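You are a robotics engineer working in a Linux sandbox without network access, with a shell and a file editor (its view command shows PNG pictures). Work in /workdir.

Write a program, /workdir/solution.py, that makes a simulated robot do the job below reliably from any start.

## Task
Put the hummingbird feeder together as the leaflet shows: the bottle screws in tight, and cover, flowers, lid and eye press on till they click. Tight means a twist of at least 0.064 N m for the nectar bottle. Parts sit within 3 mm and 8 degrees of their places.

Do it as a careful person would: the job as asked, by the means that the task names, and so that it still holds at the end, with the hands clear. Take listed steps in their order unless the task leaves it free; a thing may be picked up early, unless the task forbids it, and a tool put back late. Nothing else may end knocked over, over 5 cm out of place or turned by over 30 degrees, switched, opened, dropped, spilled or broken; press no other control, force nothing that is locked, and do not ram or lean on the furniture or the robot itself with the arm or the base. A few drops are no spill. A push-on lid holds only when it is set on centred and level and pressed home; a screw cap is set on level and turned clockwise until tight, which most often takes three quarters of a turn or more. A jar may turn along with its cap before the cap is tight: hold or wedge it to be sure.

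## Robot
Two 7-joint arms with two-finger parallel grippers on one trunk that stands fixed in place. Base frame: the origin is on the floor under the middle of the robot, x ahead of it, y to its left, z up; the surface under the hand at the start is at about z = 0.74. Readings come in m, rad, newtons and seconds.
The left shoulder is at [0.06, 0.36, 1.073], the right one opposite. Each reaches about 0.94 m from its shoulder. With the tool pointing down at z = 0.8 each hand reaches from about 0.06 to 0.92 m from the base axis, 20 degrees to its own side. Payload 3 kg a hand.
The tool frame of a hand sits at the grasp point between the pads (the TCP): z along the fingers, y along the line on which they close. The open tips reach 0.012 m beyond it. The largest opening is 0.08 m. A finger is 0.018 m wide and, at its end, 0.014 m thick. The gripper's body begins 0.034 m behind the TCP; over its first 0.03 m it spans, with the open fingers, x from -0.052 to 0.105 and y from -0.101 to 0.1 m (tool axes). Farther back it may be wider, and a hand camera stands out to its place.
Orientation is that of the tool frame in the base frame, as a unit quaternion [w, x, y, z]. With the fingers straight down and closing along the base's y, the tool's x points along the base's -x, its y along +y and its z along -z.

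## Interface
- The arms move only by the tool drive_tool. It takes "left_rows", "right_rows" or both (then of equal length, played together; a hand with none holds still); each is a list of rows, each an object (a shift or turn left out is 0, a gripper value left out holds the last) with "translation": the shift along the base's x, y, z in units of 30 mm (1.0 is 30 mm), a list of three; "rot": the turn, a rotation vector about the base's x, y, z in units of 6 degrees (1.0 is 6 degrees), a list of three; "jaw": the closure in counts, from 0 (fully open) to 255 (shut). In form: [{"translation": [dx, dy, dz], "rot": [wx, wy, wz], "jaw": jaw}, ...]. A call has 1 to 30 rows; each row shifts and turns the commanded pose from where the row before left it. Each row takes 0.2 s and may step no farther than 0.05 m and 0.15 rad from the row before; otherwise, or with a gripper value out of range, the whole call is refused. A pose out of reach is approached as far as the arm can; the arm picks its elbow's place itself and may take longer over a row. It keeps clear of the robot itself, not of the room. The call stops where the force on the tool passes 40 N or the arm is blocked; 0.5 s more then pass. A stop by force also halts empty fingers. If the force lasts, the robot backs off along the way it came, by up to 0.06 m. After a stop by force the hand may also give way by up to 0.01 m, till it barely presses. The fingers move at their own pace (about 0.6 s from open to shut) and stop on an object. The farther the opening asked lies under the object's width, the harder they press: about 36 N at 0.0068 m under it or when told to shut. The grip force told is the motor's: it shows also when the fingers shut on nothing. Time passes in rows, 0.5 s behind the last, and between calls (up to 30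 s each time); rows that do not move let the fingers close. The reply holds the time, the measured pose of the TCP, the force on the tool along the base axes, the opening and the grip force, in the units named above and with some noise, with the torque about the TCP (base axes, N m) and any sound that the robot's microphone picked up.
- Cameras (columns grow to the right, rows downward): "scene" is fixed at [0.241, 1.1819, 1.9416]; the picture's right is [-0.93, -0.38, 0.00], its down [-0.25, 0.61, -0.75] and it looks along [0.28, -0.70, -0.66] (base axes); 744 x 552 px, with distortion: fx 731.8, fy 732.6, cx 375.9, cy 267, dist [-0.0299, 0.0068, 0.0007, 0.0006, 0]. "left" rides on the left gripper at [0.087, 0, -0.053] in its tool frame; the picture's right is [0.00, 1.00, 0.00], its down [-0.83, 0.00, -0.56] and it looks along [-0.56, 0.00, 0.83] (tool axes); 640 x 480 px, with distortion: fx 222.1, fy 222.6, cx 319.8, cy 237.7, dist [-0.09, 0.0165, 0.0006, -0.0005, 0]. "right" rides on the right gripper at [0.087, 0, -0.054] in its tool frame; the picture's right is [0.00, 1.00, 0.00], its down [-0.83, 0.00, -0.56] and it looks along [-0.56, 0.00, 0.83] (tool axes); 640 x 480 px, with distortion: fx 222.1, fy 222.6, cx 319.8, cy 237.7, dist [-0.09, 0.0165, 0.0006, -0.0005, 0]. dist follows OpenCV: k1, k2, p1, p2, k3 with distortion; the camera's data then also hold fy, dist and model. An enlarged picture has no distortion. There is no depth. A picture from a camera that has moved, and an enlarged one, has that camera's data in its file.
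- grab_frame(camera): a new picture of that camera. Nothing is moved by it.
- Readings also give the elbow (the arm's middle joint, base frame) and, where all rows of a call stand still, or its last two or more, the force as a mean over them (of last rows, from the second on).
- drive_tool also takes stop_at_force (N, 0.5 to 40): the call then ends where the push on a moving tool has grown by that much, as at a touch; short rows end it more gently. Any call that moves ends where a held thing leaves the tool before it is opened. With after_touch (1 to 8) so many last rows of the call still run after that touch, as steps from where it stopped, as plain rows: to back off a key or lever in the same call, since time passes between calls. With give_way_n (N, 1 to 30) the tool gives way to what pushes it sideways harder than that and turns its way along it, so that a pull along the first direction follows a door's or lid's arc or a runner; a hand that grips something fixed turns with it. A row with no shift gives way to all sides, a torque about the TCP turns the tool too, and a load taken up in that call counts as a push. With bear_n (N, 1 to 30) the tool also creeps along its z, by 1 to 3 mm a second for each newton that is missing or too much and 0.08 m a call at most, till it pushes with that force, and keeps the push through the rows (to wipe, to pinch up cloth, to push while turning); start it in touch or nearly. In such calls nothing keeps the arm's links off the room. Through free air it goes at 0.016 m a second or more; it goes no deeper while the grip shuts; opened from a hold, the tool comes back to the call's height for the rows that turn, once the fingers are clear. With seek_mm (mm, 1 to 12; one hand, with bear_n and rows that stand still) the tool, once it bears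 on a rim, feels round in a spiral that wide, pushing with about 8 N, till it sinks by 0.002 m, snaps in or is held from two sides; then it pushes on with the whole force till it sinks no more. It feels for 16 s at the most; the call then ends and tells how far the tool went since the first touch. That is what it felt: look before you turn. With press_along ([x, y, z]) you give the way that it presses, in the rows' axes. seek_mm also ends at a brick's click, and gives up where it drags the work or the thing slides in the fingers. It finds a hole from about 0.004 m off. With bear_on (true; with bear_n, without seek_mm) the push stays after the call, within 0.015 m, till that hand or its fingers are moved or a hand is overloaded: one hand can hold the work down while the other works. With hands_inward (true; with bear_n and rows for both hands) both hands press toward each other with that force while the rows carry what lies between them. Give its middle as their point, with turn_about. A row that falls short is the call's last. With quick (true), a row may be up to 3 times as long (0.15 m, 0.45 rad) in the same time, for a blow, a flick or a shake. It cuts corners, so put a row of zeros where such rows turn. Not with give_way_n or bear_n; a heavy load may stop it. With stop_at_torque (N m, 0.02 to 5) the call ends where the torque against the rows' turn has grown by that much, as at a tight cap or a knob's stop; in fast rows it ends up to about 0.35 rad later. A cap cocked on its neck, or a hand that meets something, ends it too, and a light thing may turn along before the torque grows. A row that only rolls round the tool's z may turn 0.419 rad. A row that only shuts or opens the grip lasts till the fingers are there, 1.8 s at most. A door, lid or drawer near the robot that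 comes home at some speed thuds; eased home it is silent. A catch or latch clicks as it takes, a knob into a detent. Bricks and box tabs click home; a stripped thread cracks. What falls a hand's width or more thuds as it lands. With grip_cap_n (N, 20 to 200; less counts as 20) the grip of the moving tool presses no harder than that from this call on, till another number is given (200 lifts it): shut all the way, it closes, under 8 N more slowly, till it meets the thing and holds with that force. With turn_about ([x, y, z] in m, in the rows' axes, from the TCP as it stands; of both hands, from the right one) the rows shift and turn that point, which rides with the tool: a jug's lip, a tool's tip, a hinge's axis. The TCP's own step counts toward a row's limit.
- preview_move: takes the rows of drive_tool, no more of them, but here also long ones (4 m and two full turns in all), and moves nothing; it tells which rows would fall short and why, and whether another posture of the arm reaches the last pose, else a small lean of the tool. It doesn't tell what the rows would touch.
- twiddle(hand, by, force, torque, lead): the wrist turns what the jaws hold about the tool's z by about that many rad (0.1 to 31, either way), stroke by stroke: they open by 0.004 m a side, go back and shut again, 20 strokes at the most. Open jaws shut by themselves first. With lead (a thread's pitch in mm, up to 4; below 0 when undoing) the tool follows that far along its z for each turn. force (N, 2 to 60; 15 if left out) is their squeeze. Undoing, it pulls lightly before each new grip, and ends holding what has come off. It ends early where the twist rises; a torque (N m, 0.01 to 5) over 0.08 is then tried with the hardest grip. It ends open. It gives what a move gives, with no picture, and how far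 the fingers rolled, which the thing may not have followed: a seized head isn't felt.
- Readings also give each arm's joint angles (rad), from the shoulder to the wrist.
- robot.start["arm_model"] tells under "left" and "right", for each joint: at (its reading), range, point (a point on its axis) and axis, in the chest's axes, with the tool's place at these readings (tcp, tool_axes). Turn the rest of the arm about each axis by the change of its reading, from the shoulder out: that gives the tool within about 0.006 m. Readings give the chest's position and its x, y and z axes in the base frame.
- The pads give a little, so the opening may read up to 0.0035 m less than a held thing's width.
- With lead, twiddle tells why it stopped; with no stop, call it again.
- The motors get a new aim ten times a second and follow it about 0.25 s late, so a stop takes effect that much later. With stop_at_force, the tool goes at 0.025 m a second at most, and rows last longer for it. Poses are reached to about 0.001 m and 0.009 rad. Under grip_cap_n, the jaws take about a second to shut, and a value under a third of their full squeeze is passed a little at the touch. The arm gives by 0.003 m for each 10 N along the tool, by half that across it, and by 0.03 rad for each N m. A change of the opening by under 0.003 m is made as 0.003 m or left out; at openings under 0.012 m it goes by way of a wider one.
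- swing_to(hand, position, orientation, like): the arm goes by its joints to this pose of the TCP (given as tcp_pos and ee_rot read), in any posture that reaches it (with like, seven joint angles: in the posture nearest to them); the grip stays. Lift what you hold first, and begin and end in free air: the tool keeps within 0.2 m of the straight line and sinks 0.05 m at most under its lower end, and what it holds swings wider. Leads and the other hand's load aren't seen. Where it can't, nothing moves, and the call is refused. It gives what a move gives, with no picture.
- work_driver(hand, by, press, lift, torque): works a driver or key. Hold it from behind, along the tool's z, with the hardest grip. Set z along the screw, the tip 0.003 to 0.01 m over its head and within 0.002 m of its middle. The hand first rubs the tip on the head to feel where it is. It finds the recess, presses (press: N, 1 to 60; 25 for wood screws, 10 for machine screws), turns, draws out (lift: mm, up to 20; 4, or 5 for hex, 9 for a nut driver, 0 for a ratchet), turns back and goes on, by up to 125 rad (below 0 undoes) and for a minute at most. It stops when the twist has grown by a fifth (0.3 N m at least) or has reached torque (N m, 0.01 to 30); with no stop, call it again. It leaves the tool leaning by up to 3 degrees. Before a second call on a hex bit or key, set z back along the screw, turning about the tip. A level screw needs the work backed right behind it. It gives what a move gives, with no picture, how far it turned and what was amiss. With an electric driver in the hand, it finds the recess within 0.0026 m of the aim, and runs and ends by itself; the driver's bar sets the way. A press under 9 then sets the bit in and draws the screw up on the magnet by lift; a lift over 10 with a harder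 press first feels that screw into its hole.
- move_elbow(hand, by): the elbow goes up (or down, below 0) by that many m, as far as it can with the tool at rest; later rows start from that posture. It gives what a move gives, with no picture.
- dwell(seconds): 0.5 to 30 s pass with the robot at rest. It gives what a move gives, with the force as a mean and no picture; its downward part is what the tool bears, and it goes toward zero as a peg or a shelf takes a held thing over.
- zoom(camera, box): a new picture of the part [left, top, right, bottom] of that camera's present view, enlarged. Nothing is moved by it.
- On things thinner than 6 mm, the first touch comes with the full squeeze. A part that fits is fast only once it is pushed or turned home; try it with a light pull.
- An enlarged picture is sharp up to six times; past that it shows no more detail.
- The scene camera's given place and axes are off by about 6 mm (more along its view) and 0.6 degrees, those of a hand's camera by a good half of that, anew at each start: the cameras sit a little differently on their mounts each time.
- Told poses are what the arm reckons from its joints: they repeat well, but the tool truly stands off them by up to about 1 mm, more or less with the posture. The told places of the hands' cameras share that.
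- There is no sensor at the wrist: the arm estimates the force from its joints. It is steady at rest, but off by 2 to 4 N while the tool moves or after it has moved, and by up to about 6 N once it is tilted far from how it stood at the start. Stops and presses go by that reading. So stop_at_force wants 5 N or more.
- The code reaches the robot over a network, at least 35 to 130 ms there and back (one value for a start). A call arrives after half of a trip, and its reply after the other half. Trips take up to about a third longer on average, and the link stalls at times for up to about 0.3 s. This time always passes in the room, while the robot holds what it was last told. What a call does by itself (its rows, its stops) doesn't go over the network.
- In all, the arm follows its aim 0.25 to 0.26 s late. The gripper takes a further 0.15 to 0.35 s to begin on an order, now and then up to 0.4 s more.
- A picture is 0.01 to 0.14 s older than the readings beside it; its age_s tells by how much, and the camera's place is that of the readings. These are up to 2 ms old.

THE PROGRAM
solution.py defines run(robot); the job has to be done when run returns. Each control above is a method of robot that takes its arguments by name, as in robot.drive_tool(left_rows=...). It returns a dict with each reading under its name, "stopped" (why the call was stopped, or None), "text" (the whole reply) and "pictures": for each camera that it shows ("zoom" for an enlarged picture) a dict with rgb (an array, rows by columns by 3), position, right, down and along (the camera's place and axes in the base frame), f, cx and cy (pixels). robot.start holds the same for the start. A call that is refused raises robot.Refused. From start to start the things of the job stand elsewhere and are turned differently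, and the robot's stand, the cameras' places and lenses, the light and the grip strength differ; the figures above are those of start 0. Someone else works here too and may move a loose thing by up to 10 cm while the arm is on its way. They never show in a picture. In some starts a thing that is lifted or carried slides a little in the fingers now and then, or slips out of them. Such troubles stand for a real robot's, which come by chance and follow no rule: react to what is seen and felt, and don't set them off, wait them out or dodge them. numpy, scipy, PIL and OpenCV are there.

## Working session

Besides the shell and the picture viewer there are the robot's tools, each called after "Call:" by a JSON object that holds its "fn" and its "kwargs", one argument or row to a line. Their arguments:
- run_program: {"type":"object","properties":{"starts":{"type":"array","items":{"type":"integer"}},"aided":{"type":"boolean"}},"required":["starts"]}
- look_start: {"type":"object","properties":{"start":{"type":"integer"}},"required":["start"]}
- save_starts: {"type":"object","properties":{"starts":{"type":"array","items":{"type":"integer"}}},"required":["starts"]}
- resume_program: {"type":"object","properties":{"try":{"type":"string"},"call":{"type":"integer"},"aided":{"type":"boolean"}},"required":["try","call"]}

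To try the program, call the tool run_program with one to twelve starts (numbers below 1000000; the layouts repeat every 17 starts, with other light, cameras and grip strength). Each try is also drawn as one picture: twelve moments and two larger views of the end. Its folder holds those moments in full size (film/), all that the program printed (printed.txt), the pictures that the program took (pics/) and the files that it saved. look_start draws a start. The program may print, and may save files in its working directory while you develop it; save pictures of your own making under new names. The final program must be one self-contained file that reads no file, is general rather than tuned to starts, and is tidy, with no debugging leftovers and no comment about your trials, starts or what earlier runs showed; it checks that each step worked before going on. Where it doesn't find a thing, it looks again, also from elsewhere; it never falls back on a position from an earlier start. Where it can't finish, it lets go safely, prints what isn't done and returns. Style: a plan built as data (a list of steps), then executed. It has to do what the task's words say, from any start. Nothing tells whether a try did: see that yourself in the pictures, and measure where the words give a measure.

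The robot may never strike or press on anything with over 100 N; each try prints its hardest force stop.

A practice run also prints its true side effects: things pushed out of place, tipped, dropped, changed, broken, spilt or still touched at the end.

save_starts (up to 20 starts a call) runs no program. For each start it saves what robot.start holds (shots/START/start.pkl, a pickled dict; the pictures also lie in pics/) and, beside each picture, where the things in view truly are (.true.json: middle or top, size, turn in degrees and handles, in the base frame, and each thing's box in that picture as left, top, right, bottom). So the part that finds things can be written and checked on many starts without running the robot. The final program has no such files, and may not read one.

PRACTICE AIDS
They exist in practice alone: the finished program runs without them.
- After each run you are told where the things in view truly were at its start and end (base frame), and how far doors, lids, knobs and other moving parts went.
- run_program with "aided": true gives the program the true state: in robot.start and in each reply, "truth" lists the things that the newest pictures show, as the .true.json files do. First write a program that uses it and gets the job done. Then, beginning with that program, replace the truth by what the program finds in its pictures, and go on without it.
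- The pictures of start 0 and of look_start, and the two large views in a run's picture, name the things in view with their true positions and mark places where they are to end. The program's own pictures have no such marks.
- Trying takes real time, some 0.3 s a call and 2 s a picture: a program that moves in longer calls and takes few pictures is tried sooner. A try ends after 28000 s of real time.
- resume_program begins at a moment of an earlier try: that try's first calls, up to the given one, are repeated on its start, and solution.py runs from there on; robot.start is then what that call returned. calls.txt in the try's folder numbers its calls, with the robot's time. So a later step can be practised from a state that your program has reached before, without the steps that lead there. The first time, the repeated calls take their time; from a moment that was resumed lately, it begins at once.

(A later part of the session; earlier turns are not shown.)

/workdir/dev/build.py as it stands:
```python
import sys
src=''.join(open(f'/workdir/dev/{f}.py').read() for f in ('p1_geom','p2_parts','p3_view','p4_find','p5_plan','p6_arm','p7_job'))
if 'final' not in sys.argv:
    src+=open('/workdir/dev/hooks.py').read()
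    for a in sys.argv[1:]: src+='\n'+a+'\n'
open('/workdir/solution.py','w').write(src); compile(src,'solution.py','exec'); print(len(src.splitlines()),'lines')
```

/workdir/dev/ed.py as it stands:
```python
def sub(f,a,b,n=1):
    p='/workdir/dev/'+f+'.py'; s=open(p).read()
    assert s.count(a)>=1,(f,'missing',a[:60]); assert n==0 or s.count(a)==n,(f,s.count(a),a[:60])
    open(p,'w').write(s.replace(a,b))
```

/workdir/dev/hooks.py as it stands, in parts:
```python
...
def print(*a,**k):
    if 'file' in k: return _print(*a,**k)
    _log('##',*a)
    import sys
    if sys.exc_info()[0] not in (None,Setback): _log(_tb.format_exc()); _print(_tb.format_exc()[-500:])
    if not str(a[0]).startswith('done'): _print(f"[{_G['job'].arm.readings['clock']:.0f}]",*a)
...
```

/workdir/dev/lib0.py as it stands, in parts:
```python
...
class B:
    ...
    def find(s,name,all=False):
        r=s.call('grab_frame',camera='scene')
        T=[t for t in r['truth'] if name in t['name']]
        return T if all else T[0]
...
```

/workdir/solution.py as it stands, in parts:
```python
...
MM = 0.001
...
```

```bash
cd /workdir; sed -n '/^PLAN/,/^def carry_out/p' solution.py; sed -n '452,520p' dev/p7_job.py; sed -n '/    def feel/,/    def push/p' dev/p6_arm.py; sed -n '200,212p' runs/056_start126/log.txt | cut -c1-170
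```

```text
PLAN = [
    Step("stand the basin within reach", (Job.stand_basin,), BASIN),
    Step("set the float valve into the basin's ring", DROP_IN, VALVE, BASIN, frame(place=(0, 0, 4.6 * MM)),
         depth=5.4, let_go=(1.5,)),
    Step("press the cover onto the basin", PRESS_ON, COVER, BASIN, frame(about(UP, 36 * DEG), (0, 0, 20 * MM)),
         period=72, depth=7.8, fingertips=30),
    *[Step(f"press flower {number} into the cover", PRESS_ON, FLOWER, COVER, seat, period=72, depth=11, let_go=(0, 5))
      for number, seat in enumerate(fivefold(frame(place=(43 * MM, 0, 3 * MM))), 1)],
    Step("screw the bottle in tight", SCREW_IN, BOTTLE, COVER, frame(place=(0, 0, 18.2 * MM)), depth=15, let_go=(6,)),
    Step("press the lid onto the bottle", PRESS_ON, LID, BOTTLE, frame(place=(0, 0, 108 * MM)),
         depth=7.5, fingertips=20),
    Step("press the eye into the lid", PRESS_ON, EYE, LID, frame(about(UP, 90 * DEG), (0, 0, 10.7 * MM)), period=36,
         depth=11.5, let_go=(2, 5, 8)),
]
ATTEMPTS = 6


def carry_out(job, step):
    def bring(self, step):
        """Get a part of the step's kind into its seat, by way of other places if need be."""
        siblings = [other for other in PLAN if other.kind is step.kind and other is not step]
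        if shoulder_spans(self.built[0].middle).min() > WORKING_RANGE + 0.008:
            self.move_feeder()
        for _ in range(12):
            parts = [part for part in self.loose(step.kind) if not any(self.is_in_seat(part, s) for s in siblings)]
            if not parts:
                raise Setback(f"no {step.kind.name} is to be seen")
            parts.sort(key=lambda part: norm(part.middle - self.seat(step)[:3, 3]))
            self.part = parts[0]
            if self.is_in_seat(self.part, step):
                return
            self.advance(step, parts)
        raise Setback(f"the {step.kind.name} could not be brought to its seat")

    def advance(self, step, parts):
        """Make one move that brings one of the parts into its seat or nearer to that."""
        goals = {height * MM: shifted(self.seat(step), UP * height * MM) for height in step.let_go}
        parts = [part for part in parts if not riders(part, self.others(part, *self.built))] or parts
        if self.clear_away(riders(parts[0], self.others(parts[0], *self.built))):
            return
        planners = [Planner(part, self.relief(part)) for part in parts if self.misses < 2]
        for (height, goal), planner in itertools.product(goals.items(), planners):
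            plans = planner.transfers(goal, step.period)
            if plans:
                return self.relocate(planner.thing, spread_out(plans),
                                     functools.partial(self.insert, step=step, height=height))
        for planner in planners:
            plans = detours(planner, self.others(planner.thing), self.overview,
                            lambda onward: onward.transfers(goals[max(goals)], step.period))
            for first in plans:
                return self.relocate(planner.thing, itertools.chain([first], plans))
        self.make_room(parts[0])

    def come_over(self, step, grasp_depth, gap):
        """Bring the best arm over the seat, pointing straight down, and look at the feeder.

        Tells the tool's pose at which the TCP is `grasp_depth` under the top of the seated part.
        """
        tcp, relief = (0, 0, step.kind.shape.top - grasp_depth), self.relief(self.part)
        poses = frame(about(UP, SPINS) @ DOWN, spot(self.seat(step), tcp))
        scores = {side: ease(poses, gap, relief) + rate(poses, np.ones(len(poses), bool), relief, side)
                  + 0.4 * (side == self.arm.side) for side in SIDES}
        side = max(scores, key=lambda side: scores[side].max())
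        if not np.isfinite(scores[side].max()):
            raise Setback("no arm gets at the feeder from above")
        pose = poses[scores[side].argmax()]
        self.use(side).travel(shifted(pose, UP * (grasp_depth + 0.027 + step.depth * MM)), self.relief())
        self.sight_feeder(step.onto, self.part)
        return frame(pose[:3, :3], spot(self.seat(step), tcp))

    def press(self, step):
        """Push the part with the fingertips until it clicks."""
        if self.clicked():
            return
        pose, arm = self.come_over(step, -0.012, step.fingertips * MM), self.arm
        arm.set_gap(step.fingertips * MM)
        arm.settle(shifted(pose, UP * (step.depth + 3) * MM), 0.5 * MM)
        arm.feel(pose, 8, 0.003)
        unyielding = arm.push(lambda: self.clicked() or arm.pose[2, 3] < pose[2, 3] - 3 * MM)
        was_home = unyielding and arm.pose[2, 3] < pose[2, 3] + 1.5 * MM
        arm.move(shifted(pose, UP * 0.03))
        if not (self.clicked() or was_home):
            raise Setback(f"the {step.kind.name} did not click")

    def clicked(self):
        return any("snap" in sound or "click" in sound for sound in self.sounds)

    def feel(self, pose, force=6, stride=0.005):
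        """Move slowly to a pose, or until something is touched; tells how far short it ended."""
        if not self.move(pose, stride=stride, stop_at_force=force) and miss(self.pose, pose)[0] > 2.5 * MM:
            self.move(pose, stride=stride / 2, stop_at_force=force)
        return miss(self.pose, pose)[0]

    def set_gap(self, gap):
        self.drive([{"jaw": int(np.clip(round(255 * (1 - gap / 0.08)), 0, 255))}])

    def open_wide(self):
        if self.gap < 0.075:
            self.set_gap(0.08)

    def holds(self, gap):
        """Whether the fingers still hold what they had at this opening."""
        return abs(self.gap - gap) < 3 * MM and self.gap > MM

    def unload(self, idle):
        """Rise until the tool no longer presses down; `idle` is what the force reads in free air."""
        for _ in range(4):
            push = self.force[2] - idle[2]
            if push < 3:
                return
            self.move(shifted(self.pose, UP * (push - 1) / STIFFNESS))

    def push(self, enough):
[ 647.5]    #85 locate hanging eye n=1 sup=0.76 d=(-1.5 -0.6 -0.4) at=(0.5689 0.1292 0.7469) tilt=100.7 yaw=-44
[ 647.5]    #86 locate hanging eye n=29 sup=0.76 d=(-9.2 -16.6 -0.4) at=(0.5689 0.1292 0.7469) tilt=100.5 yaw=-46
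[ 653.2] take hanging eye at (0.569 0.129 0.747) tilt 101 right score 7.4 tilts (47 -54) w=0.015 goal (0.729 0.248 0.905) 0
[ 659.1]    #87 locate hanging eye n=1 sup=0.87 d=(0.5 -0.7 -0.4) at=(0.5695 0.1286 0.7470) tilt=100.5 yaw=-43
[ 659.1]    #88 locate hanging eye n=29 sup=0.87 d=(-7.7 -17.3 -0.4) at=(0.5695 0.1286 0.7469) tilt=100.4 yaw=-46
[ 664.6]    settle left (0.2 -0.0 0.9) 0.33
[ 666.4]    feel short=0.6 (-0.4 -0.4 -0.0) F (-2.5 -1.0 0.1)
[ 667.7]    hold (9.8 -0.0 18.7) gap 0.0136
[ 676.7]    #89 held sup=0.80 d=(-0.0 0.0 0.1) rot=(2.1 -0.4 1.3)
[ 676.7]    #90 locate lid n=1 sup=0.85 d=(-0.7 -1.2 0.3) at=(0.7288 0.2472 0.8976) tilt=0.1 yaw=103
[ 678.9]    feel short=1.2 (0.6 -0.2 1.0) F (-1.4 0.3 1.6)
[ 682.5]    feel short=2.4 (0.1 0.3 2.4) F (-0.7 0.2 4.7)
[ 684.3]    #91 held sup=0.77 d=(-0.1 0.1 0.1) rot=(-0.9 0.1 -0.7)
```

```bash
cd /workdir; python - <<'E'
import glob,re
for f in sorted(glob.glob('runs/0[45]*/log.txt')):
    t=open(f).read()
    if 'done: press the lid' not in t: continue
    t=t.split('done: press the lid')[-1]
    takes=re.findall(r'take hanging eye.*?(left|right) score \S+ tilts \((.*?)\)',t)
    t=t[t.rfind('take hanging eye'):]
    seg=t[t.find(' held '):]
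    hold=re.findall(r'hold \((.*?)\)',t)
    feels=re.findall(r'feel short=(\S+) \(.*?\) F \((.*?)\)',seg)[:-1]
    print(f[5:-8],takes[-1] if takes else '',hold[-1:],' | '.join(f"{a}:{b.split()[2]}N" for a,b in feels[1::2]))
E
```

```text
046_start112 ('left', '38 -63') ['11.6 -0.0 18.1'] 0.6:-0.5N
046_start209 ('right', '-11 90') ['-18.1 -0.0 8.7'] 0.2:0.9N
046_start216 ('left', '-20 81') ['-17.5 0.0 11.9'] 0.6:-1.9N
046_start264 ('left', '29 -72') ['14.1 0.0 13.2'] 2.3:4.6N | 0.3:-1.5N
046_start265 ('right', '-10 90') ['-18.2 -0.0 7.0'] 0.8:-0.4N
046_start279 ('right', '28 -72') ['14.6 -0.0 13.8'] 0.6:-0.8N
047_start200 ('right', '-11 90') ['-18.3 0.0 7.9'] 0.3:0.5N
047_start210 ('right', '38 -63') ['13.3 -0.0 16.2'] 1.9:0.9N | 2.1:-0.2N | 1.5:-3.1N | 1.2:-2.7N | 0.9:-2.5N
047_start221 ('right', '-20 81') ['-18.1 -0.0 10.9'] 0.6:1.5N
047_start242 ('right', '-20 81') ['-14.4 -0.0 11.3'] 0.3:-2.3N
047_start273 ('right', '37 -63') ['11.5 0.0 17.8'] 1.6:6.6N | 1.8:5.5N | 2.0:7.1N | 0.8:4.4N
047_start296 ('right', '47 -54') ['10.3 -0.0 19.2'] 0.9:-2.5N
048_start209 ('left', '38 -63') ['12.0 0.0 18.2'] 0.3:0.4N
048_start210 ('right', '28 -72') ['15.8 -0.0 13.9'] 0.8:-3.6N
049_start200 ('right', '-11 90') ['-18.5 -0.0 7.1'] 7.2:2.3N | 0.6:1.9N
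051_start114 ('left', '46 -54') ['9.8 -0.0 19.3'] 0.7:1.2N
051_start116 ('right', '37 -63') ['13.3 -0.0 15.7'] 2.2:5.0N | 2.1:3.9N | 2.1:4.4N | 3.7:0.6N | 0.7:1.7N
051_start117 ('right', '19 -81') ['18.4 -0.0 11.6'] 0.8:5.0N
051_start244 ('right', '29 -72') ['15.5 -0.0 12.9'] 1.0:1.5N
051_start291  [] 
051_start79 ('right', '29 -72') ['15.5 0.0 13.7'] 2.4:2.9N | 2.4:3.6N | 2.6:3.0N | 4.5:1.3N | 0.4:-2.0N
053_start120 ('right', '-20 81') ['-17.2 -0.0 11.5'] 1.0:-0.8N
053_start121 ('right', '39 -63') ['10.2 -0.0 19.0'] 0.4:-1.5N
053_start122 ('left', '-18 81') ['-18.0 -0.0 11.5'] 0.5:-1.1N
053_start123 ('right', '-19 81') ['-17.9 -0.0 10.6'] 0.5:-0.3N
053_start124 ('right', '20 -81') ['17.8 -0.0 11.6'] 0.9:3.6N
053_start134 ('right', '28 -72') ['15.2 -0.0 14.2'] 0.5:-0.9N
056_start114 ('left', '-19 81') ['-18.3 -0.0 10.8'] 0.9:2.1N
056_start126 ('right', '47 -54') ['9.8 -0.0 18.7'] 2.4:4.7N | 2.1:5.5N | 2.1:5.5N | 3.8:6.6N | 0.7:2.3N
```

```bash
cd /workdir/dev; cat > /tmp/e.py <<'E'
from ed import sub
sub('p7_job', "np.array([0, 0, 2.5, -2.5, 0]) * MM", "np.array([0, 0, 1.2, -1.2, 2.5, -2.5, 0]) * MM")
E
PYTHONPATH=. python /tmp/e.py; python build.py final; cp ../solution.py final_057.py; diff final_054.py final_057.py; python build.py
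```

```text
2151 lines
1801c1801
<         for aside in np.array([0, 0, 2.5, -2.5, 0]) * MM:
---
>         for aside in np.array([0, 0, 1.2, -1.2, 2.5, -2.5, 0]) * MM:
2329 lines
```

Call:
{"fn": "run_program", "kwargs": {
  "starts": [126,116,79],
  "aided": true
}}

```text
start 126: the program ran to its end; ended at 991 s after 666 calls; force stops 0; side effects: none; picture: runs/057_start126/film.png
truly, at the start (base frame, m): feeder basin middle [0.728, 0.246, 0.754], turned -2.0 degrees; float valve middle [0.636, 0.103, 0.751], turned 18.0 degrees; feeder cover middle [0.784, 0.429, 0.757], turned 17.0 degrees; feeder flower middle [0.744, -0.047, 0.752], turned -149.0 degrees; feeder flower middle [0.579, -0.141, 0.752], turned 21.0 degrees; feeder flower middle [0.657, -0.219, 0.75], turned 70.0 degrees; feeder flower middle [0.562, 0.032, 0.752], turned -52.0 degrees; feeder flower middle [0.586, 0.141, 0.752], turned 122.0 degrees; nectar bottle middle [0.802, -0.105, 0.766], turned 0.0 degrees; bottle lid middle [0.593, 0.479, 0.751], turned -23.0 degrees; hanging eye middle [0.83, 0.067, 0.747], turned 109.0 degrees; parts board middle [0.67, -0.055, 0.751], turned -90.0 degrees; parts board middle [0.82, -0.025, 0.751], turned -90.0 degrees
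truly, at the end (base frame, m): feeder basin middle [0.73, 0.244, 0.754], turned -48.0 degrees; float valve middle [0.73, 0.244, 0.755], turned -19.0 degrees; feeder cover middle [0.73, 0.244, 0.777], turned -47.0 degrees; feeder flower middle [0.759, 0.213, 0.775], turned -173.0 degrees; feeder flower middle [0.725, 0.287, 0.775], turned 43.0 degrees; feeder flower middle [0.688, 0.253, 0.775], turned -31.0 degrees; feeder flower middle [0.709, 0.207, 0.775], turned -29.0 degrees; feeder flower middle [0.769, 0.262, 0.775], turned 43.0 degrees; nectar bottle middle [0.73, 0.244, 0.836], turned 67.0 degrees; bottle lid middle [0.73, 0.244, 0.898], turned -78.0 degrees; hanging eye middle [0.73, 0.244, 0.925], turned 4.0 degrees
[180] setback: the flower is not where it was
[754] setback: the hanging eye slipped out of the fingers
[845] setback: the hanging eye slipped out of the fingers
MB 464 real 1433 cpu 268 sim 991.0

start 116: the program ran to its end; ended at 718 s after 490 calls; force stops 0; side effects: none; picture: runs/057_start116/film.png
truly, at the start (base frame, m): feeder basin middle [0.687, -0.024, 0.754], turned 8.0 degrees; float valve middle [0.771, 0.19, 0.751], turned 117.0 degrees; feeder cover middle [0.788, 0.311, 0.757], turned 114.0 degrees; feeder flower middle [0.565, -0.408, 0.752], turned -100.0 degrees; feeder flower middle [0.707, -0.393, 0.752], turned 14.0 degrees; feeder flower middle [0.593, 0.112, 0.752], turned -8.0 degrees; feeder flower middle [0.587, -0.205, 0.752], turned 32.0 degrees; feeder flower middle [0.55, -0.128, 0.752], turned -119.0 degrees; nectar bottle middle [0.86, -0.034, 0.766], turned -1.0 degrees; bottle lid middle [0.653, 0.288, 0.751], turned 57.0 degrees; hanging eye middle [0.773, -0.35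, 0.747], turned 150.0 degrees; parts board middle [0.67, -0.255, 0.751], turned -90.0 degrees; parts board middle [0.82, -0.225, 0.751], turned -90.0 degrees
truly, at the end (base frame, m): feeder basin middle [0.692, -0.024, 0.754], turned -40.0 degrees; float valve middle [0.691, -0.024, 0.755], turned 57.0 degrees; feeder cover middle [0.692, -0.024, 0.777], turned 32.0 degrees; feeder flower middle [0.724, -0.051, 0.775], turned -164.0 degrees; feeder flower middle [0.675, -0.063, 0.775], turned -22.0 degrees; feeder flower middle [0.728, -0.001, 0.775], turned -93.0 degrees; feeder flower middle [0.649, -0.02, 0.775], turned 51.0 degrees; feeder flower middle [0.681, 0.018, 0.775], turned -166.0 degrees; nectar bottle middle [0.692, -0.024, 0.836], turned -110.0 degrees; bottle lid middle [0.692, -0.024, 0.898], turned 35.0 degrees; hanging eye middle [0.692, -0.024, 0.925], turned -159.0 degrees; parts board middle [0.67, -0.255, 0.751], turned -90.0 degrees; parts board middle [0.82, -0.225, 0.751], turned -90.0 degrees
[342] setback: the flower slipped out of the fingers
MB 487 real 1458 cpu 568 sim 718.3

start 79: the program ran to its end; ended at 787 s after 517 calls; force stops 0; side effects: none; picture: runs/057_start79/film.png
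truly, at the start (base frame, m): feeder basin middle [0.772, 0.008, 0.754], turned 24.0 degrees; float valve middle [0.575, -0.156, 0.751], turned 57.0 degrees; feeder cover middle [0.79, 0.222, 0.757], turned 13.0 degrees; feeder flower middle [0.55, -0.246, 0.752], turned 153.0 degrees; feeder flower middle [0.571, 0.047, 0.752], turned -51.0 degrees; feeder flower middle [0.762, -0.282, 0.752], turned -152.0 degrees; feeder flower middle [0.669, -0.422, 0.752], turned 52.0 degrees; feeder flower middle [0.877, -0.331, 0.752], turned -94.0 degrees; nectar bottle middle [0.911, -0.215, 0.766], turned -96.0 degrees; bottle lid middle [0.586, 0.198, 0.751], turned -125.0 degrees; hanging eye middle [0.812, -0.362, 0.747], turned 106.0 degrees; parts board middle [0.677, -0.244, 0.751], turned -101.0 degrees; parts board middle [0.82, -0.225, 0.751], turned -90.0 degrees
truly, at the end (base frame, m): feeder basin middle [0.673, -0.03, 0.754], turned -53.0 degrees; float valve middle [0.673, -0.03, 0.755], turned 33.0 degrees; feeder cover middle [0.673, -0.03, 0.777], turned -53.0 degrees; feeder flower middle [0.672, 0.013, 0.775], turned -178.0 degrees; feeder flower middle [0.714, -0.016, 0.775], turned -107.0 degrees; feeder flower middle [0.699, -0.064, 0.775], turned -180.0 degrees; feeder flower middle [0.632, -0.018, 0.775], turned 39.0 degrees; feeder flower middle [0.648, -0.065, 0.775], turned -34.0 degrees; nectar bottle middle [0.673, -0.03, 0.836], turned -172.0 degrees; bottle lid middle [0.673, -0.03, 0.898], turned -161.0 degrees; hanging eye middle [0.673, -0.03, 0.925], turned 23.0 degrees; parts board middle [0.677, -0.244, 0.751], turned -101.0 degrees; parts board middle [0.82, -0.225, 0.751], turned -90.0 degrees
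MB 468 real 1086 cpu 143 sim 787.4
```

```bash
cd /workdir; cp dev/final_057.py solution.py; md5sum solution.py; python - <<'E'
import glob,re
for f in sorted(glob.glob('runs/057*/log.txt')):
    t=open(f).read()
    t=t.split('done: press the lid')[-1]
    takes=re.findall(r'take hanging eye.*?(left|right) score \S+ tilts \((.*?)\)',t)
    t=t[t.rfind('take hanging eye'):]
    seg=t[t.find(' held '):]
    feels=re.findall(r'feel short=(\S+) \(.*?\) F \((.*?)\)',seg)[:-1]
    print(f[5:-8],takes,' | '.join(f"{a}:{b.split()[2]}N" for a,b in feels[1::2]))
E
```

```text
3636c502f636b32eb607b4fdac65b29d  solution.py
057_start116 [('right', '19 -81')] 0.8:2.0N
057_start126 [('left', '14 16'), ('left', '13 16'), ('right', '47 -54'), ('right', '1 1'), ('left', '29 -72')] 0.8:-0.1N
057_start79 [('right', '-10 90')] 0.4:-2.5N
```

Call:
{"fn": "run_program", "kwargs": {
  "starts": [138,139,140,141,142,143]
}}

```text
start 138: the program ran to its end; ended at 793 s after 534 calls; force stops 0; side effects: none; picture: runs/058_start138/film.png
truly, at the start (base frame, m): feeder basin middle [0.74, -0.01, 0.754], turned -90.0 degrees; float valve middle [0.618, 0.049, 0.751], turned -102.0 degrees; feeder cover middle [0.83, 0.191, 0.757], turned -83.0 degrees; feeder flower middle [0.704, 0.158, 0.752], turned 93.0 degrees; feeder flower middle [0.552, -0.259, 0.752], turned -56.0 degrees; feeder flower middle [0.569, -0.356, 0.752], turned -100.0 degrees; feeder flower middle [0.898, -0.065, 0.752], turned -48.0 degrees; feeder flower middle [0.916, -0.207, 0.752], turned -75.0 degrees; nectar bottle middle [0.553, -0.164, 0.766], turned -101.0 degrees; bottle lid middle [0.674, 0.354, 0.751], turned 24.0 degrees; hanging eye middle [0.583, -0.019, 0.747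], turned 47.0 degrees; parts board middle [0.67, -0.255, 0.751], turned -90.0 degrees; parts board middle [0.82, -0.225, 0.751], turned -90.0 degrees
truly, at the end (base frame, m): feeder basin middle [0.589, 0.169, 0.754], turned -115.0 degrees; float valve middle [0.589, 0.17, 0.755], turned -123.0 degrees; feeder cover middle [0.589, 0.169, 0.777], turned -47.0 degrees; feeder flower middle [0.628, 0.188, 0.775], turned -29.0 degrees; feeder flower middle [0.584, 0.212, 0.775], turned 115.0 degrees; feeder flower middle [0.547, 0.178, 0.775], turned -100.0 degrees; feeder flower middle [0.618, 0.138, 0.775], turned -100.0 degrees; feeder flower middle [0.568, 0.132, 0.775], turned -29.0 degrees; nectar bottle middle [0.589, 0.169, 0.836], turned -119.0 degrees; bottle lid middle [0.589, 0.169, 0.898], turned 11.0 degrees; hanging eye middle [0.589, 0.169, 0.925], turned 80.0 degrees; parts board middle [0.67, -0.255, 0.751], turned -90.0 degrees
done: stand the basin within reach
done: set the float valve into the basin's ring
done: press the cover onto the basin
done: press flower 1 into the cover
done: press flower 2 into the cover
done: press flower 3 into the cover
setback: the flower slipped out of the fingers
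done: press flower 4 into the cover
done: press flower 5 into the cover
done: screw the bottle in tight
done: press the lid onto the bottle
done: press the eye into the lid

start 139: the program ran to its end; ended at 609 s after 448 calls; force stops 0; side effects: none; picture: runs/058_start139/film.png
truly, at the start (base frame, m): feeder basin middle [0.772, 0.007, 0.754], turned -66.0 degrees; float valve middle [0.646, 0.228, 0.751], turned -15.0 degrees; feeder cover middle [0.799, 0.26, 0.757], turned 134.0 degrees; feeder flower middle [0.592, -0.3, 0.752], turned -144.0 degrees; feeder flower middle [0.56, -0.1, 0.752], turned 129.0 degrees; feeder flower middle [0.757, -0.416, 0.752], turned 38.0 degrees; feeder flower middle [0.559, -0.018, 0.752], turned 155.0 degrees; feeder flower middle [0.635, -0.163, 0.752], turned 179.0 degrees; nectar bottle middle [0.909, -0.24, 0.766], turned 65.0 degrees; bottle lid middle [0.579, 0.106, 0.751], turned -142.0 degrees; hanging eye middle [0.596, -0.226, 0.747], turned 98.0 degrees; parts board middle [0.693, -0.279, 0.751], turned -93.0 degrees; parts board middle [0.82, -0.225, 0.751], turned -90.0 degrees
truly, at the end (base frame, m): feeder basin middle [0.68, -0.038, 0.754], turned -135.0 degrees; float valve middle [0.68, -0.038, 0.755], turned -75.0 degrees; feeder cover middle [0.68, -0.038, 0.777], turned 81.0 degrees; feeder flower middle [0.65, -0.069, 0.775], turned 172.0 degrees; feeder flower middle [0.687, 0.004, 0.775], turned 99.0 degrees; feeder flower middle [0.7, -0.077, 0.775], turned -44.0 degrees; feeder flower middle [0.722, -0.031, 0.775], turned 26.0 degrees; feeder flower middle [0.642, -0.019, 0.775], turned 99.0 degrees; nectar bottle middle [0.68, -0.038, 0.836], turned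 -116.0 degrees; bottle lid middle [0.68, -0.038, 0.898], turned -149.0 degrees; hanging eye middle [0.68, -0.038, 0.925], turned 155.0 degrees; parts board middle [0.693, -0.279, 0.751], turned -93.0 degrees; parts board middle [0.82, -0.225, 0.751], turned -90.0 degrees
done: stand the basin within reach
done: set the float valve into the basin's ring
done: press the cover onto the basin
done: press flower 1 into the cover
done: press flower 2 into the cover
done: press flower 3 into the cover
done: press flower 4 into the cover
done: press flower 5 into the cover
done: screw the bottle in tight
done: press the lid onto the bottle
done: press the eye into the lid

start 140: the program ran to its end; ended at 644 s after 468 calls; force stops 0; side effects: none; picture: runs/058_start140/film.png
truly, at the start (base frame, m): feeder basin middle [0.699, 0.156, 0.754], turned -94.0 degrees; float valve middle [0.614, 0.415, 0.751], turned 0.0 degrees; feeder cover middle [0.768, 0.411, 0.757], turned 99.0 degrees; feeder flower middle [0.637, 0.025, 0.752], turned 7.0 degrees; feeder flower middle [0.584, -0.212, 0.752], turned -128.0 degrees; feeder flower middle [0.824, 0.042, 0.752], turned -161.0 degrees; feeder flower middle [0.57, -0.097, 0.752], turned 90.0 degrees; feeder flower middle [0.825, -0.235, 0.752], turned -44.0 degrees; nectar bottle middle [0.876, 0.14, 0.766], turned 97.0 degrees; bottle lid middle [0.558, 0.285, 0.751], turned 91.0 degrees; hanging eye middle [0.542, -0.033, 0.747], turned 28.0 degrees; parts board middle [0.67, -0.105, 0.751], turned -90.0 degrees; parts board middle [0.82, -0.075, 0.751], turned -90.0 degrees
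truly, at the end (base frame, m): feeder basin middle [0.591, 0.142, 0.754], turned -160.0 degrees; float valve middle [0.592, 0.142, 0.755], turned -92.0 degrees; feeder cover middle [0.591, 0.142, 0.777], turned 56.0 degrees; feeder flower middle [0.633, 0.13, 0.775], turned -66.0 degrees; feeder flower middle [0.551, 0.127, 0.775], turned -141.0 degrees; feeder flower middle [0.615, 0.177, 0.775], turned -69.0 degrees; feeder flower middle [0.565, 0.176, 0.775], turned 145.0 degrees; feeder flower middle [0.593, 0.099, 0.775], turned -142.0 degrees; nectar bottle middle [0.591, 0.142, 0.836], turned 84.0 degrees; bottle lid middle [0.591, 0.142, 0.898], turned 39.0 degrees; hanging eye middle [0.591, 0.142, 0.925], turned 58.0 degrees
done: stand the basin within reach
done: set the float valve into the basin's ring
done: press the cover onto the basin
done: press flower 1 into the cover
done: press flower 2 into the cover
done: press flower 3 into the cover
done: press flower 4 into the cover
done: press flower 5 into the cover
done: screw the bottle in tight
done: press the lid onto the bottle
done: press the eye into the lid

start 141: the program ran to its end; ended at 803 s after 564 calls; force stops 0; side effects: none; picture: runs/058_start141/film.png
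truly, at the start (base frame, m): feeder basin middle [0.785, 0.071, 0.754], turned -114.0 degrees; float valve middle [0.891, 0.3, 0.751], turned 109.0 degrees; feeder cover middle [0.795, 0.383, 0.757], turned 92.0 degrees; feeder flower middle [0.579, 0.237, 0.752], turned 40.0 degrees; feeder flower middle [0.614, 0.037, 0.752], turned 120.0 degrees; feeder flower middle [0.515, -0.252, 0.752], turned -118.0 degrees; feeder flower middle [0.554, 0.067, 0.752], turned 32.0 degrees; feeder flower middle [0.566, -0.003, 0.752], turned 153.0 degrees; nectar bottle middle [0.76, -0.314, 0.765], turned -117.0 degrees; bottle lid middle [0.635, 0.375, 0.751], turned -61.0 degrees; hanging eye middle [0.7, -0.286, 0.747], turned -86.0 degrees; parts board middle [0.635, -0.172, 0.751], turned -92.0 degrees
truly, at the end (base frame, m): feeder basin middle [0.679, 0.141, 0.754], turned 135.0 degrees; float valve middle [0.679, 0.141, 0.755], turned 169.0 degrees; feeder cover middle [0.679, 0.141, 0.777], turned -9.0 degrees; feeder flower middle [0.722, 0.135, 0.775], turned -63.0 degrees; feeder flower middle [0.699, 0.18, 0.775], turned 79.0 degrees; feeder flower middle [0.686, 0.099, 0.775], turned 81.0 degrees; feeder flower middle [0.649, 0.172, 0.775], turned -63.0 degrees; feeder flower middle [0.641, 0.122, 0.775], turned 80.0 degrees; nectar bottle middle [0.679, 0.141, 0.836], turned 92.0 degrees; bottle lid middle [0.679, 0.141, 0.898], turned -89.0 degrees; hanging eye middle [0.679, 0.141, 0.925], turned -12.0 degrees
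done: stand the basin within reach
done: set the float valve into the basin's ring
done: press the cover onto the basin
done: press flower 1 into the cover
done: press flower 2 into the cover
done: press flower 3 into the cover
done: press flower 4 into the cover
done: press flower 5 into the cover
done: screw the bottle in tight
done: press the lid onto the bottle
setback: the hanging eye is not where it was
done: press the eye into the lid

start 142: the program ran to its end; ended at 651 s after 473 calls; force stops 0; side effects: none; picture: runs/058_start142/film.png
truly, at the start (base frame, m): feeder basin middle [0.825, 0.103, 0.754], turned 94.0 degrees; float valve middle [0.549, 0.096, 0.751], turned -175.0 degrees; feeder cover middle [0.844, 0.309, 0.757], turned -178.0 degrees; feeder flower middle [0.631, 0.035, 0.752], turned -147.0 degrees; feeder flower middle [0.68, -0.005, 0.752], turned -5.0 degrees; feeder flower middle [0.578, -0.13, 0.752], turned 106.0 degrees; feeder flower middle [0.591, 0.098, 0.752], turned 170.0 degrees; feeder flower middle [0.646, -0.291, 0.752], turned -21.0 degrees; nectar bottle middle [0.817, -0.27, 0.766], turned -5.0 degrees; bottle lid middle [0.716, 0.359, 0.751], turned 120.0 degrees; hanging eye middle [0.6, -0.025, 0.747], turned 131.0 degrees; parts board middle [0.67, -0.155, 0.751], turned -90.0 degrees
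truly, at the end (base frame, m): feeder basin middle [0.585, 0.223, 0.754], turned -89.0 degrees; float valve middle [0.586, 0.223, 0.755], turned 141.0 degrees; feeder cover middle [0.585, 0.223, 0.777], turned -161.0 degrees; feeder flower middle [0.626, 0.211, 0.775], turned 146.0 degrees; feeder flower middle [0.61, 0.258, 0.775], turned 2.0 degrees; feeder flower middle [0.559, 0.257, 0.775], turned 146.0 degrees; feeder flower middle [0.586, 0.18, 0.775], turned 146.0 degrees; feeder flower middle [0.545, 0.209, 0.775], turned -72.0 degrees; nectar bottle middle [0.585, 0.223, 0.836], turned -114.0 degrees; bottle lid middle [0.585, 0.223, 0.898], turned 95.0 degrees; hanging eye middle [0.585, 0.223, 0.925], turned -157.0 degrees
done: stand the basin within reach
done: set the float valve into the basin's ring
done: press the cover onto the basin
done: press flower 1 into the cover
done: press flower 2 into the cover
done: press flower 3 into the cover
done: press flower 4 into the cover
done: press flower 5 into the cover
done: screw the bottle in tight
done: press the lid onto the bottle
done: press the eye into the lid

start 143: the program ran to its end; ended at 1043 s after 663 calls; force stops 0; side effects: none; picture: runs/058_start143/film.png
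truly, at the start (base frame, m): feeder basin middle [0.728, 0.246, 0.754], turned -2.0 degrees; float valve middle [0.636, 0.103, 0.751], turned 18.0 degrees; feeder cover middle [0.784, 0.429, 0.757], turned 17.0 degrees; feeder flower middle [0.744, -0.047, 0.752], turned -149.0 degrees; feeder flower middle [0.579, -0.141, 0.752], turned 21.0 degrees; feeder flower middle [0.657, -0.219, 0.75], turned 70.0 degrees; feeder flower middle [0.562, 0.032, 0.752], turned -52.0 degrees; feeder flower middle [0.586, 0.141, 0.752], turned 122.0 degrees; nectar bottle middle [0.802, -0.105, 0.766], turned 0.0 degrees; bottle lid middle [0.593, 0.479, 0.751], turned -23.0 degrees; hanging eye middle [0.83, 0.067, 0.747], turned 109.0 degrees; parts board middle [0.67, -0.055, 0.751], turned -90.0 degrees; parts board middle [0.82, -0.025, 0.751], turned -90.0 degrees
truly, at the end (base frame, m): feeder basin middle [0.727, 0.242, 0.754], turned -45.0 degrees; float valve middle [0.726, 0.242, 0.755], turned -18.0 degrees; feeder cover middle [0.727, 0.242, 0.777], turned -45.0 degrees; feeder flower middle [0.708, 0.204, 0.775], turned 117.0 degrees; feeder flower middle [0.684, 0.248, 0.775], turned -26.0 degrees; feeder flower middle [0.757, 0.212, 0.775], turned 121.0 degrees; feeder flower middle [0.72, 0.284, 0.775], turned -97.0 degrees; feeder flower middle [0.765, 0.262, 0.775], turned 46.0 degrees; nectar bottle middle [0.727, 0.242, 0.836], turned 37.0 degrees; bottle lid middle [0.727, 0.242, 0.898], turned -75.0 degrees; hanging eye middle [0.727, 0.242, 0.925], turned 178.0 degrees
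done: stand the basin within reach
done: set the float valve into the basin's ring
done: press the cover onto the basin
done: press flower 1 into the cover
done: press flower 2 into the cover
setback: the flower slipped out of the fingers
done: press flower 3 into the cover
setback: the flower slipped out of the fingers
done: press flower 4 into the cover
done: press flower 5 into the cover
done: screw the bottle in tight
done: press the lid onto the bottle
done: press the eye into the lid
```

```bash
cd /workdir; md5sum solution.py dev/final_057.py runs/058_start138/solution.py
```

```text
3636c502f636b32eb607b4fdac65b29d  solution.py
3636c502f636b32eb607b4fdac65b29d  dev/final_057.py
3636c502f636b32eb607b4fdac65b29d  runs/058_start138/solution.py
```

Call:
{"fn": "run_program", "kwargs": {
  "starts": [144,145,146,147,148,149]
}}

```text
start 144: the program ran to its end; ended at 1065 s after 674 calls; force stops 0; side effects: none; picture: runs/059_start144/film.png
truly, at the start (base frame, m): feeder basin middle [0.818, -0.004, 0.754], turned -145.0 degrees; float valve middle [0.584, -0.015, 0.751], turned -136.0 degrees; feeder cover middle [0.827, 0.22, 0.757], turned -168.0 degrees; feeder flower middle [0.671, -0.433, 0.752], turned 105.0 degrees; feeder flower middle [0.562, -0.275, 0.752], turned -64.0 degrees; feeder flower middle [0.795, -0.439, 0.752], turned 24.0 degrees; feeder flower middle [0.771, -0.287, 0.752], turned -173.0 degrees; feeder flower middle [0.786, -0.37, 0.752], turned 168.0 degrees; nectar bottle middle [0.533, -0.116, 0.766], turned -103.0 degrees; bottle lid middle [0.627, 0.196, 0.751], turned -100.0 degrees; hanging eye middle [0.812, -0.316, 0.747], turned 81.0 degrees; parts board middle [0.685, -0.236, 0.751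], turned -97.0 degrees
truly, at the end (base frame, m): feeder basin middle [0.688, 0.061, 0.754], turned 88.0 degrees; float valve middle [0.687, 0.061, 0.755], turned -149.0 degrees; feeder cover middle [0.688, 0.061, 0.777], turned -129.0 degrees; feeder flower middle [0.69, 0.104, 0.775], turned 106.0 degrees; feeder flower middle [0.711, 0.025, 0.775], turned -39.0 degrees; feeder flower middle [0.648, 0.076, 0.775], turned 33.0 degrees; feeder flower middle [0.661, 0.027, 0.775], turned -39.0 degrees; feeder flower middle [0.729, 0.072, 0.775], turned 105.0 degrees; nectar bottle middle [0.688, 0.061, 0.836], turned -138.0 degrees; bottle lid middle [0.688, 0.061, 0.898], turned -104.0 degrees; hanging eye middle [0.688, 0.061, 0.925], turned -165.0 degrees; parts board middle [0.685, -0.236, 0.751], turned -97.0 degrees; parts board middle [0.82, -0.225, 0.751], turned -90.0 degrees
setback: the basin slipped out of the fingers
setback: the basin slipped out of the fingers
setback: the basin slipped out of the fingers
done: stand the basin within reach
done: set the float valve into the basin's ring
done: press the cover onto the basin
setback: the flower does not sit in its place
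done: press flower 1 into the cover
done: press flower 2 into the cover
done: press flower 3 into the cover
done: press flower 4 into the cover
done: press flower 5 into the cover
done: screw the bottle in tight
done: press the lid onto the bottle
done: press the eye into the lid

start 145: the program ran to its end; ended at 688 s after 481 calls; force stops 0; side effects: none; picture: runs/059_start145/film.png
truly, at the start (base frame, m): feeder basin middle [0.833, 0.069, 0.754], turned 163.0 degrees; float valve middle [0.667, 0.04, 0.751], turned 99.0 degrees; feeder cover middle [0.846, 0.3, 0.757], turned 144.0 degrees; feeder flower middle [0.553, -0.103, 0.752], turned -27.0 degrees; feeder flower middle [0.638, 0.229, 0.752], turned -114.0 degrees; feeder flower middle [0.569, 0.116, 0.752], turned 148.0 degrees; feeder flower middle [0.755, -0.254, 0.752], turned 44.0 degrees; feeder flower middle [0.652, 0.115, 0.752], turned -106.0 degrees; nectar bottle middle [0.563, -0.003, 0.766], turned 12.0 degrees; bottle lid middle [0.666, 0.296, 0.751], turned -96.0 degrees; hanging eye middle [0.572, -0.231, 0.747], turned 42.0 degrees; parts board middle [0.67, -0.155, 0.751], turned -90.0 degrees; parts board middle [0.82, -0.125, 0.751], turned -90.0 degrees
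truly, at the end (base frame, m): feeder basin middle [0.725, 0.425, 0.754], turned 34.0 degrees; float valve middle [0.725, 0.426, 0.755], turned 26.0 degrees; feeder cover middle [0.725, 0.425, 0.777], turned 178.0 degrees; feeder flower middle [0.682, 0.427, 0.775], turned -92.0 degrees; feeder flower middle [0.759, 0.399, 0.775], turned -93.0 degrees; feeder flower middle [0.713, 0.467, 0.775], turned 124.0 degrees; feeder flower middle [0.71, 0.385, 0.775], turned 51.0 degrees; feeder flower middle [0.76, 0.449, 0.775], turned -163.0 degrees; nectar bottle middle [0.725, 0.425, 0.836], turned 52.0 degrees; bottle lid middle [0.725, 0.425, 0.898], turned -80.0 degrees; hanging eye middle [0.725, 0.425, 0.925], turned -2.0 degrees
done: stand the basin within reach
done: set the float valve into the basin's ring
done: press the cover onto the basin
done: press flower 1 into the cover
done: press flower 2 into the cover
done: press flower 3 into the cover
done: press flower 4 into the cover
done: press flower 5 into the cover
done: screw the bottle in tight
done: press the lid onto the bottle
done: press the eye into the lid

start 146: the program ran to its end; ended at 853 s after 543 calls; force stops 0; side effects: none; picture: runs/059_start146/film.png
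truly, at the start (base frame, m): feeder basin middle [0.74, 0.058, 0.754], turned -116.0 degrees; float valve middle [0.618, 0.228, 0.751], turned -26.0 degrees; feeder cover middle [0.796, 0.295, 0.757], turned 72.0 degrees; feeder flower middle [0.55, -0.331, 0.752], turned 13.0 degrees; feeder flower middle [0.73, -0.376, 0.752], turned -101.0 degrees; feeder flower middle [0.608, -0.405, 0.752], turned 175.0 degrees; feeder flower middle [0.565, 0.1, 0.752], turned 112.0 degrees; feeder flower middle [0.563, -0.219, 0.752], turned 167.0 degrees; nectar bottle middle [0.84, -0.324, 0.766], turned -149.0 degrees; bottle lid middle [0.562, -0.044, 0.751], turned -120.0 degrees; hanging eye middle [0.609, -0.137, 0.747], turned -8.0 degrees; parts board middle [0.67, -0.24, 0.751], turned -95.0 degrees
truly, at the end (base frame, m): feeder basin middle [0.675, 0.031, 0.754], turned 166.0 degrees; float valve middle [0.675, 0.031, 0.755], turned -95.0 degrees; feeder cover middle [0.675, 0.031, 0.777], turned 22.0 degrees; feeder flower middle [0.633, 0.042, 0.775], turned -32.0 degrees; feeder flower middle [0.652, -0.005, 0.775], turned -105.0 degrees; feeder flower middle [0.703, -0.002, 0.775], turned -175.0 degrees; feeder flower middle [0.715, 0.048, 0.775], turned 40.0 degrees; feeder flower middle [0.672, 0.074, 0.775], turned 114.0 degrees; nectar bottle middle [0.675, 0.031, 0.836], turned 94.0 degrees; bottle lid middle [0.675, 0.031, 0.898], turned -86.0 degrees; hanging eye middle [0.675, 0.031, 0.925], turned -165.0 degrees; parts board middle [0.67, -0.24, 0.751], turned -95.0 degrees; parts board middle [0.82, -0.225, 0.751], turned -90.0 degrees
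done: stand the basin within reach
done: set the float valve into the basin's ring
done: press the cover onto the basin
done: press flower 1 into the cover
done: press flower 2 into the cover
done: press flower 3 into the cover
done: press flower 4 into the cover
setback: the flower is not where it was
done: press flower 5 into the cover
done: screw the bottle in tight
done: press the lid onto the bottle
done: press the eye into the lid

start 147: the program ran to its end; ended at 880 s after 573 calls; force stops 0; side effects: none; picture: runs/059_start147/film.png
truly, at the start (base frame, m): feeder basin middle [0.772, 0.008, 0.754], turned 24.0 degrees; float valve middle [0.575, -0.156, 0.751], turned 57.0 degrees; feeder cover middle [0.79, 0.222, 0.757], turned 13.0 degrees; feeder flower middle [0.55, -0.246, 0.752], turned 153.0 degrees; feeder flower middle [0.571, 0.047, 0.752], turned -51.0 degrees; feeder flower middle [0.762, -0.282, 0.752], turned -152.0 degrees; feeder flower middle [0.669, -0.422, 0.752], turned 52.0 degrees; feeder flower middle [0.877, -0.331, 0.752], turned -94.0 degrees; nectar bottle middle [0.911, -0.215, 0.766], turned -96.0 degrees; bottle lid middle [0.586, 0.198, 0.751], turned -125.0 degrees; hanging eye middle [0.812, -0.362, 0.747], turned 106.0 degrees
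truly, at the end (base frame, m): feeder basin middle [0.67, -0.024, 0.754], turned -52.0 degrees; float valve middle [0.67, -0.024, 0.755], turned 18.0 degrees; feeder cover middle [0.67, -0.024, 0.777], turned -53.0 degrees; feeder flower middle [0.669, 0.019, 0.775], turned -178.0 degrees; feeder flower middle [0.711, -0.01, 0.775], turned -106.0 degrees; feeder flower middle [0.696, -0.058, 0.775], turned -179.0 degrees; feeder flower middle [0.646, -0.06, 0.775], turned 37.0 degrees; feeder flower middle [0.629, -0.012, 0.775], turned 109.0 degrees; nectar bottle middle [0.67, -0.024, 0.836], turned -170.0 degrees; bottle lid middle [0.67, -0.024, 0.898], turned -161.0 degrees; hanging eye middle [0.67, -0.024, 0.925], turned 20.0 degrees; parts board middle [0.677, -0.244, 0.751], turned -101.0 degrees; parts board middle [0.82, -0.225, 0.751], turned -90.0 degrees
done: stand the basin within reach
done: set the float valve into the basin's ring
done: press the cover onto the basin
done: press flower 1 into the cover
done: press flower 2 into the cover
done: press flower 3 into the cover
done: press flower 4 into the cover
done: press flower 5 into the cover
done: screw the bottle in tight
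done: press the lid onto the bottle
setback: the right arm was stopped on its way
done: press the eye into the lid

start 148: the program ran to its end; ended at 907 s after 566 calls; force stops 0; side effects: none; picture: runs/059_start148/film.png
truly, at the start (base frame, m): feeder basin middle [0.838, 0.201, 0.754], turned 58.0 degrees; float valve middle [0.828, 0.405, 0.751], turned 21.0 degrees; feeder cover middle [0.632, 0.239, 0.757], turned 173.0 degrees; feeder flower middle [0.605, -0.041, 0.752], turned 27.0 degrees; feeder flower middle [0.685, 0.096, 0.752], turned -146.0 degrees; feeder flower middle [0.714, -0.194, 0.752], turned -167.0 degrees; feeder flower middle [0.614, 0.046, 0.752], turned -163.0 degrees; feeder flower middle [0.651, -0.18, 0.752], turned 146.0 degrees; nectar bottle middle [0.908, -0.184, 0.766], turned -13.0 degrees; bottle lid middle [0.692, 0.449, 0.751], turned -73.0 degrees; hanging eye middle [0.802, 0.057, 0.747], turned -163.0 degrees; parts board middle [0.72, -0.055, 0.751], turned -90.0 degrees; parts board middle [0.87, -0.025, 0.751], turned -90.0 degrees
truly, at the end (base frame, m): feeder basin middle [0.654, -0.307, 0.754], turned -10.0 degrees; float valve middle [0.655, -0.308, 0.755], turned -135.0 degrees; feeder cover middle [0.654, -0.307, 0.777], turned -10.0 degrees; feeder flower middle [0.675, -0.27, 0.775], turned 8.0 degrees; feeder flower middle [0.615, -0.326, 0.775], turned 81.0 degrees; feeder flower middle [0.66, -0.35, 0.775], turned 81.0 degrees; feeder flower middle [0.624, -0.276, 0.775], turned 80.0 degrees; feeder flower middle [0.697, -0.315, 0.775], turned 80.0 degrees; nectar bottle middle [0.654, -0.307, 0.836], turned -141.0 degrees; bottle lid middle [0.654, -0.307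, 0.898], turned 173.0 degrees; hanging eye middle [0.654, -0.307, 0.925], turned 57.0 degrees
done: stand the basin within reach
setback: the float valve slipped out of the fingers
done: set the float valve into the basin's ring
done: press the cover onto the basin
done: press flower 1 into the cover
done: press flower 2 into the cover
done: press flower 3 into the cover
done: press flower 4 into the cover
done: press flower 5 into the cover
done: screw the bottle in tight
done: press the lid onto the bottle
done: press the eye into the lid

start 149: the program ran to its end; ended at 674 s after 457 calls; force stops 0; side effects: none; picture: runs/059_start149/film.png
truly, at the start (base frame, m): feeder basin middle [0.738, 0.154, 0.754], turned -92.0 degrees; float valve middle [0.599, 0.175, 0.751], turned 174.0 degrees; feeder cover middle [0.72, 0.339, 0.757], turned -172.0 degrees; feeder flower middle [0.821, -0.168, 0.752], turned -165.0 degrees; feeder flower middle [0.58, 0.095, 0.752], turned 117.0 degrees; feeder flower middle [0.774, 0.02, 0.752], turned -27.0 degrees; feeder flower middle [0.625, 0.028, 0.752], turned 2.0 degrees; feeder flower middle [0.568, -0.024, 0.752], turned -145.0 degrees; nectar bottle middle [0.885, 0.103, 0.766], turned -105.0 degrees; bottle lid middle [0.739, 0.486, 0.751], turned 88.0 degrees; hanging eye middle [0.724, 0.012, 0.747], turned -57.0 degrees; parts board middle [0.67, -0.105, 0.751], turned -90.0 degrees; parts board middle [0.82, -0.075, 0.751], turned -90.0 degrees
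truly, at the end (base frame, m): feeder basin middle [0.737, 0.15, 0.754], turned -140.0 degrees; float valve middle [0.736, 0.151, 0.755], turned 119.0 degrees; feeder cover middle [0.737, 0.15, 0.777], turned 148.0 degrees; feeder flower middle [0.753, 0.11, 0.775], turned 93.0 degrees; feeder flower middle [0.747, 0.192, 0.775], turned 94.0 degrees; feeder flower middle [0.78, 0.153, 0.775], turned 22.0 degrees; feeder flower middle [0.7, 0.173, 0.775], turned 21.0 degrees; feeder flower middle [0.704, 0.123, 0.775], turned 166.0 degrees; nectar bottle middle [0.737, 0.15, 0.836], turned -113.0 degrees; bottle lid middle [0.737, 0.15, 0.898], turned 65.0 degrees; hanging eye middle [0.737, 0.15, 0.925], turned 180.0 degrees
done: stand the basin within reach
done: set the float valve into the basin's ring
done: press the cover onto the basin
done: press flower 1 into the cover
done: press flower 2 into the cover
done: press flower 3 into the cover
done: press flower 4 into the cover
done: press flower 5 into the cover
done: screw the bottle in tight
done: press the lid onto the bottle
done: press the eye into the lid
```

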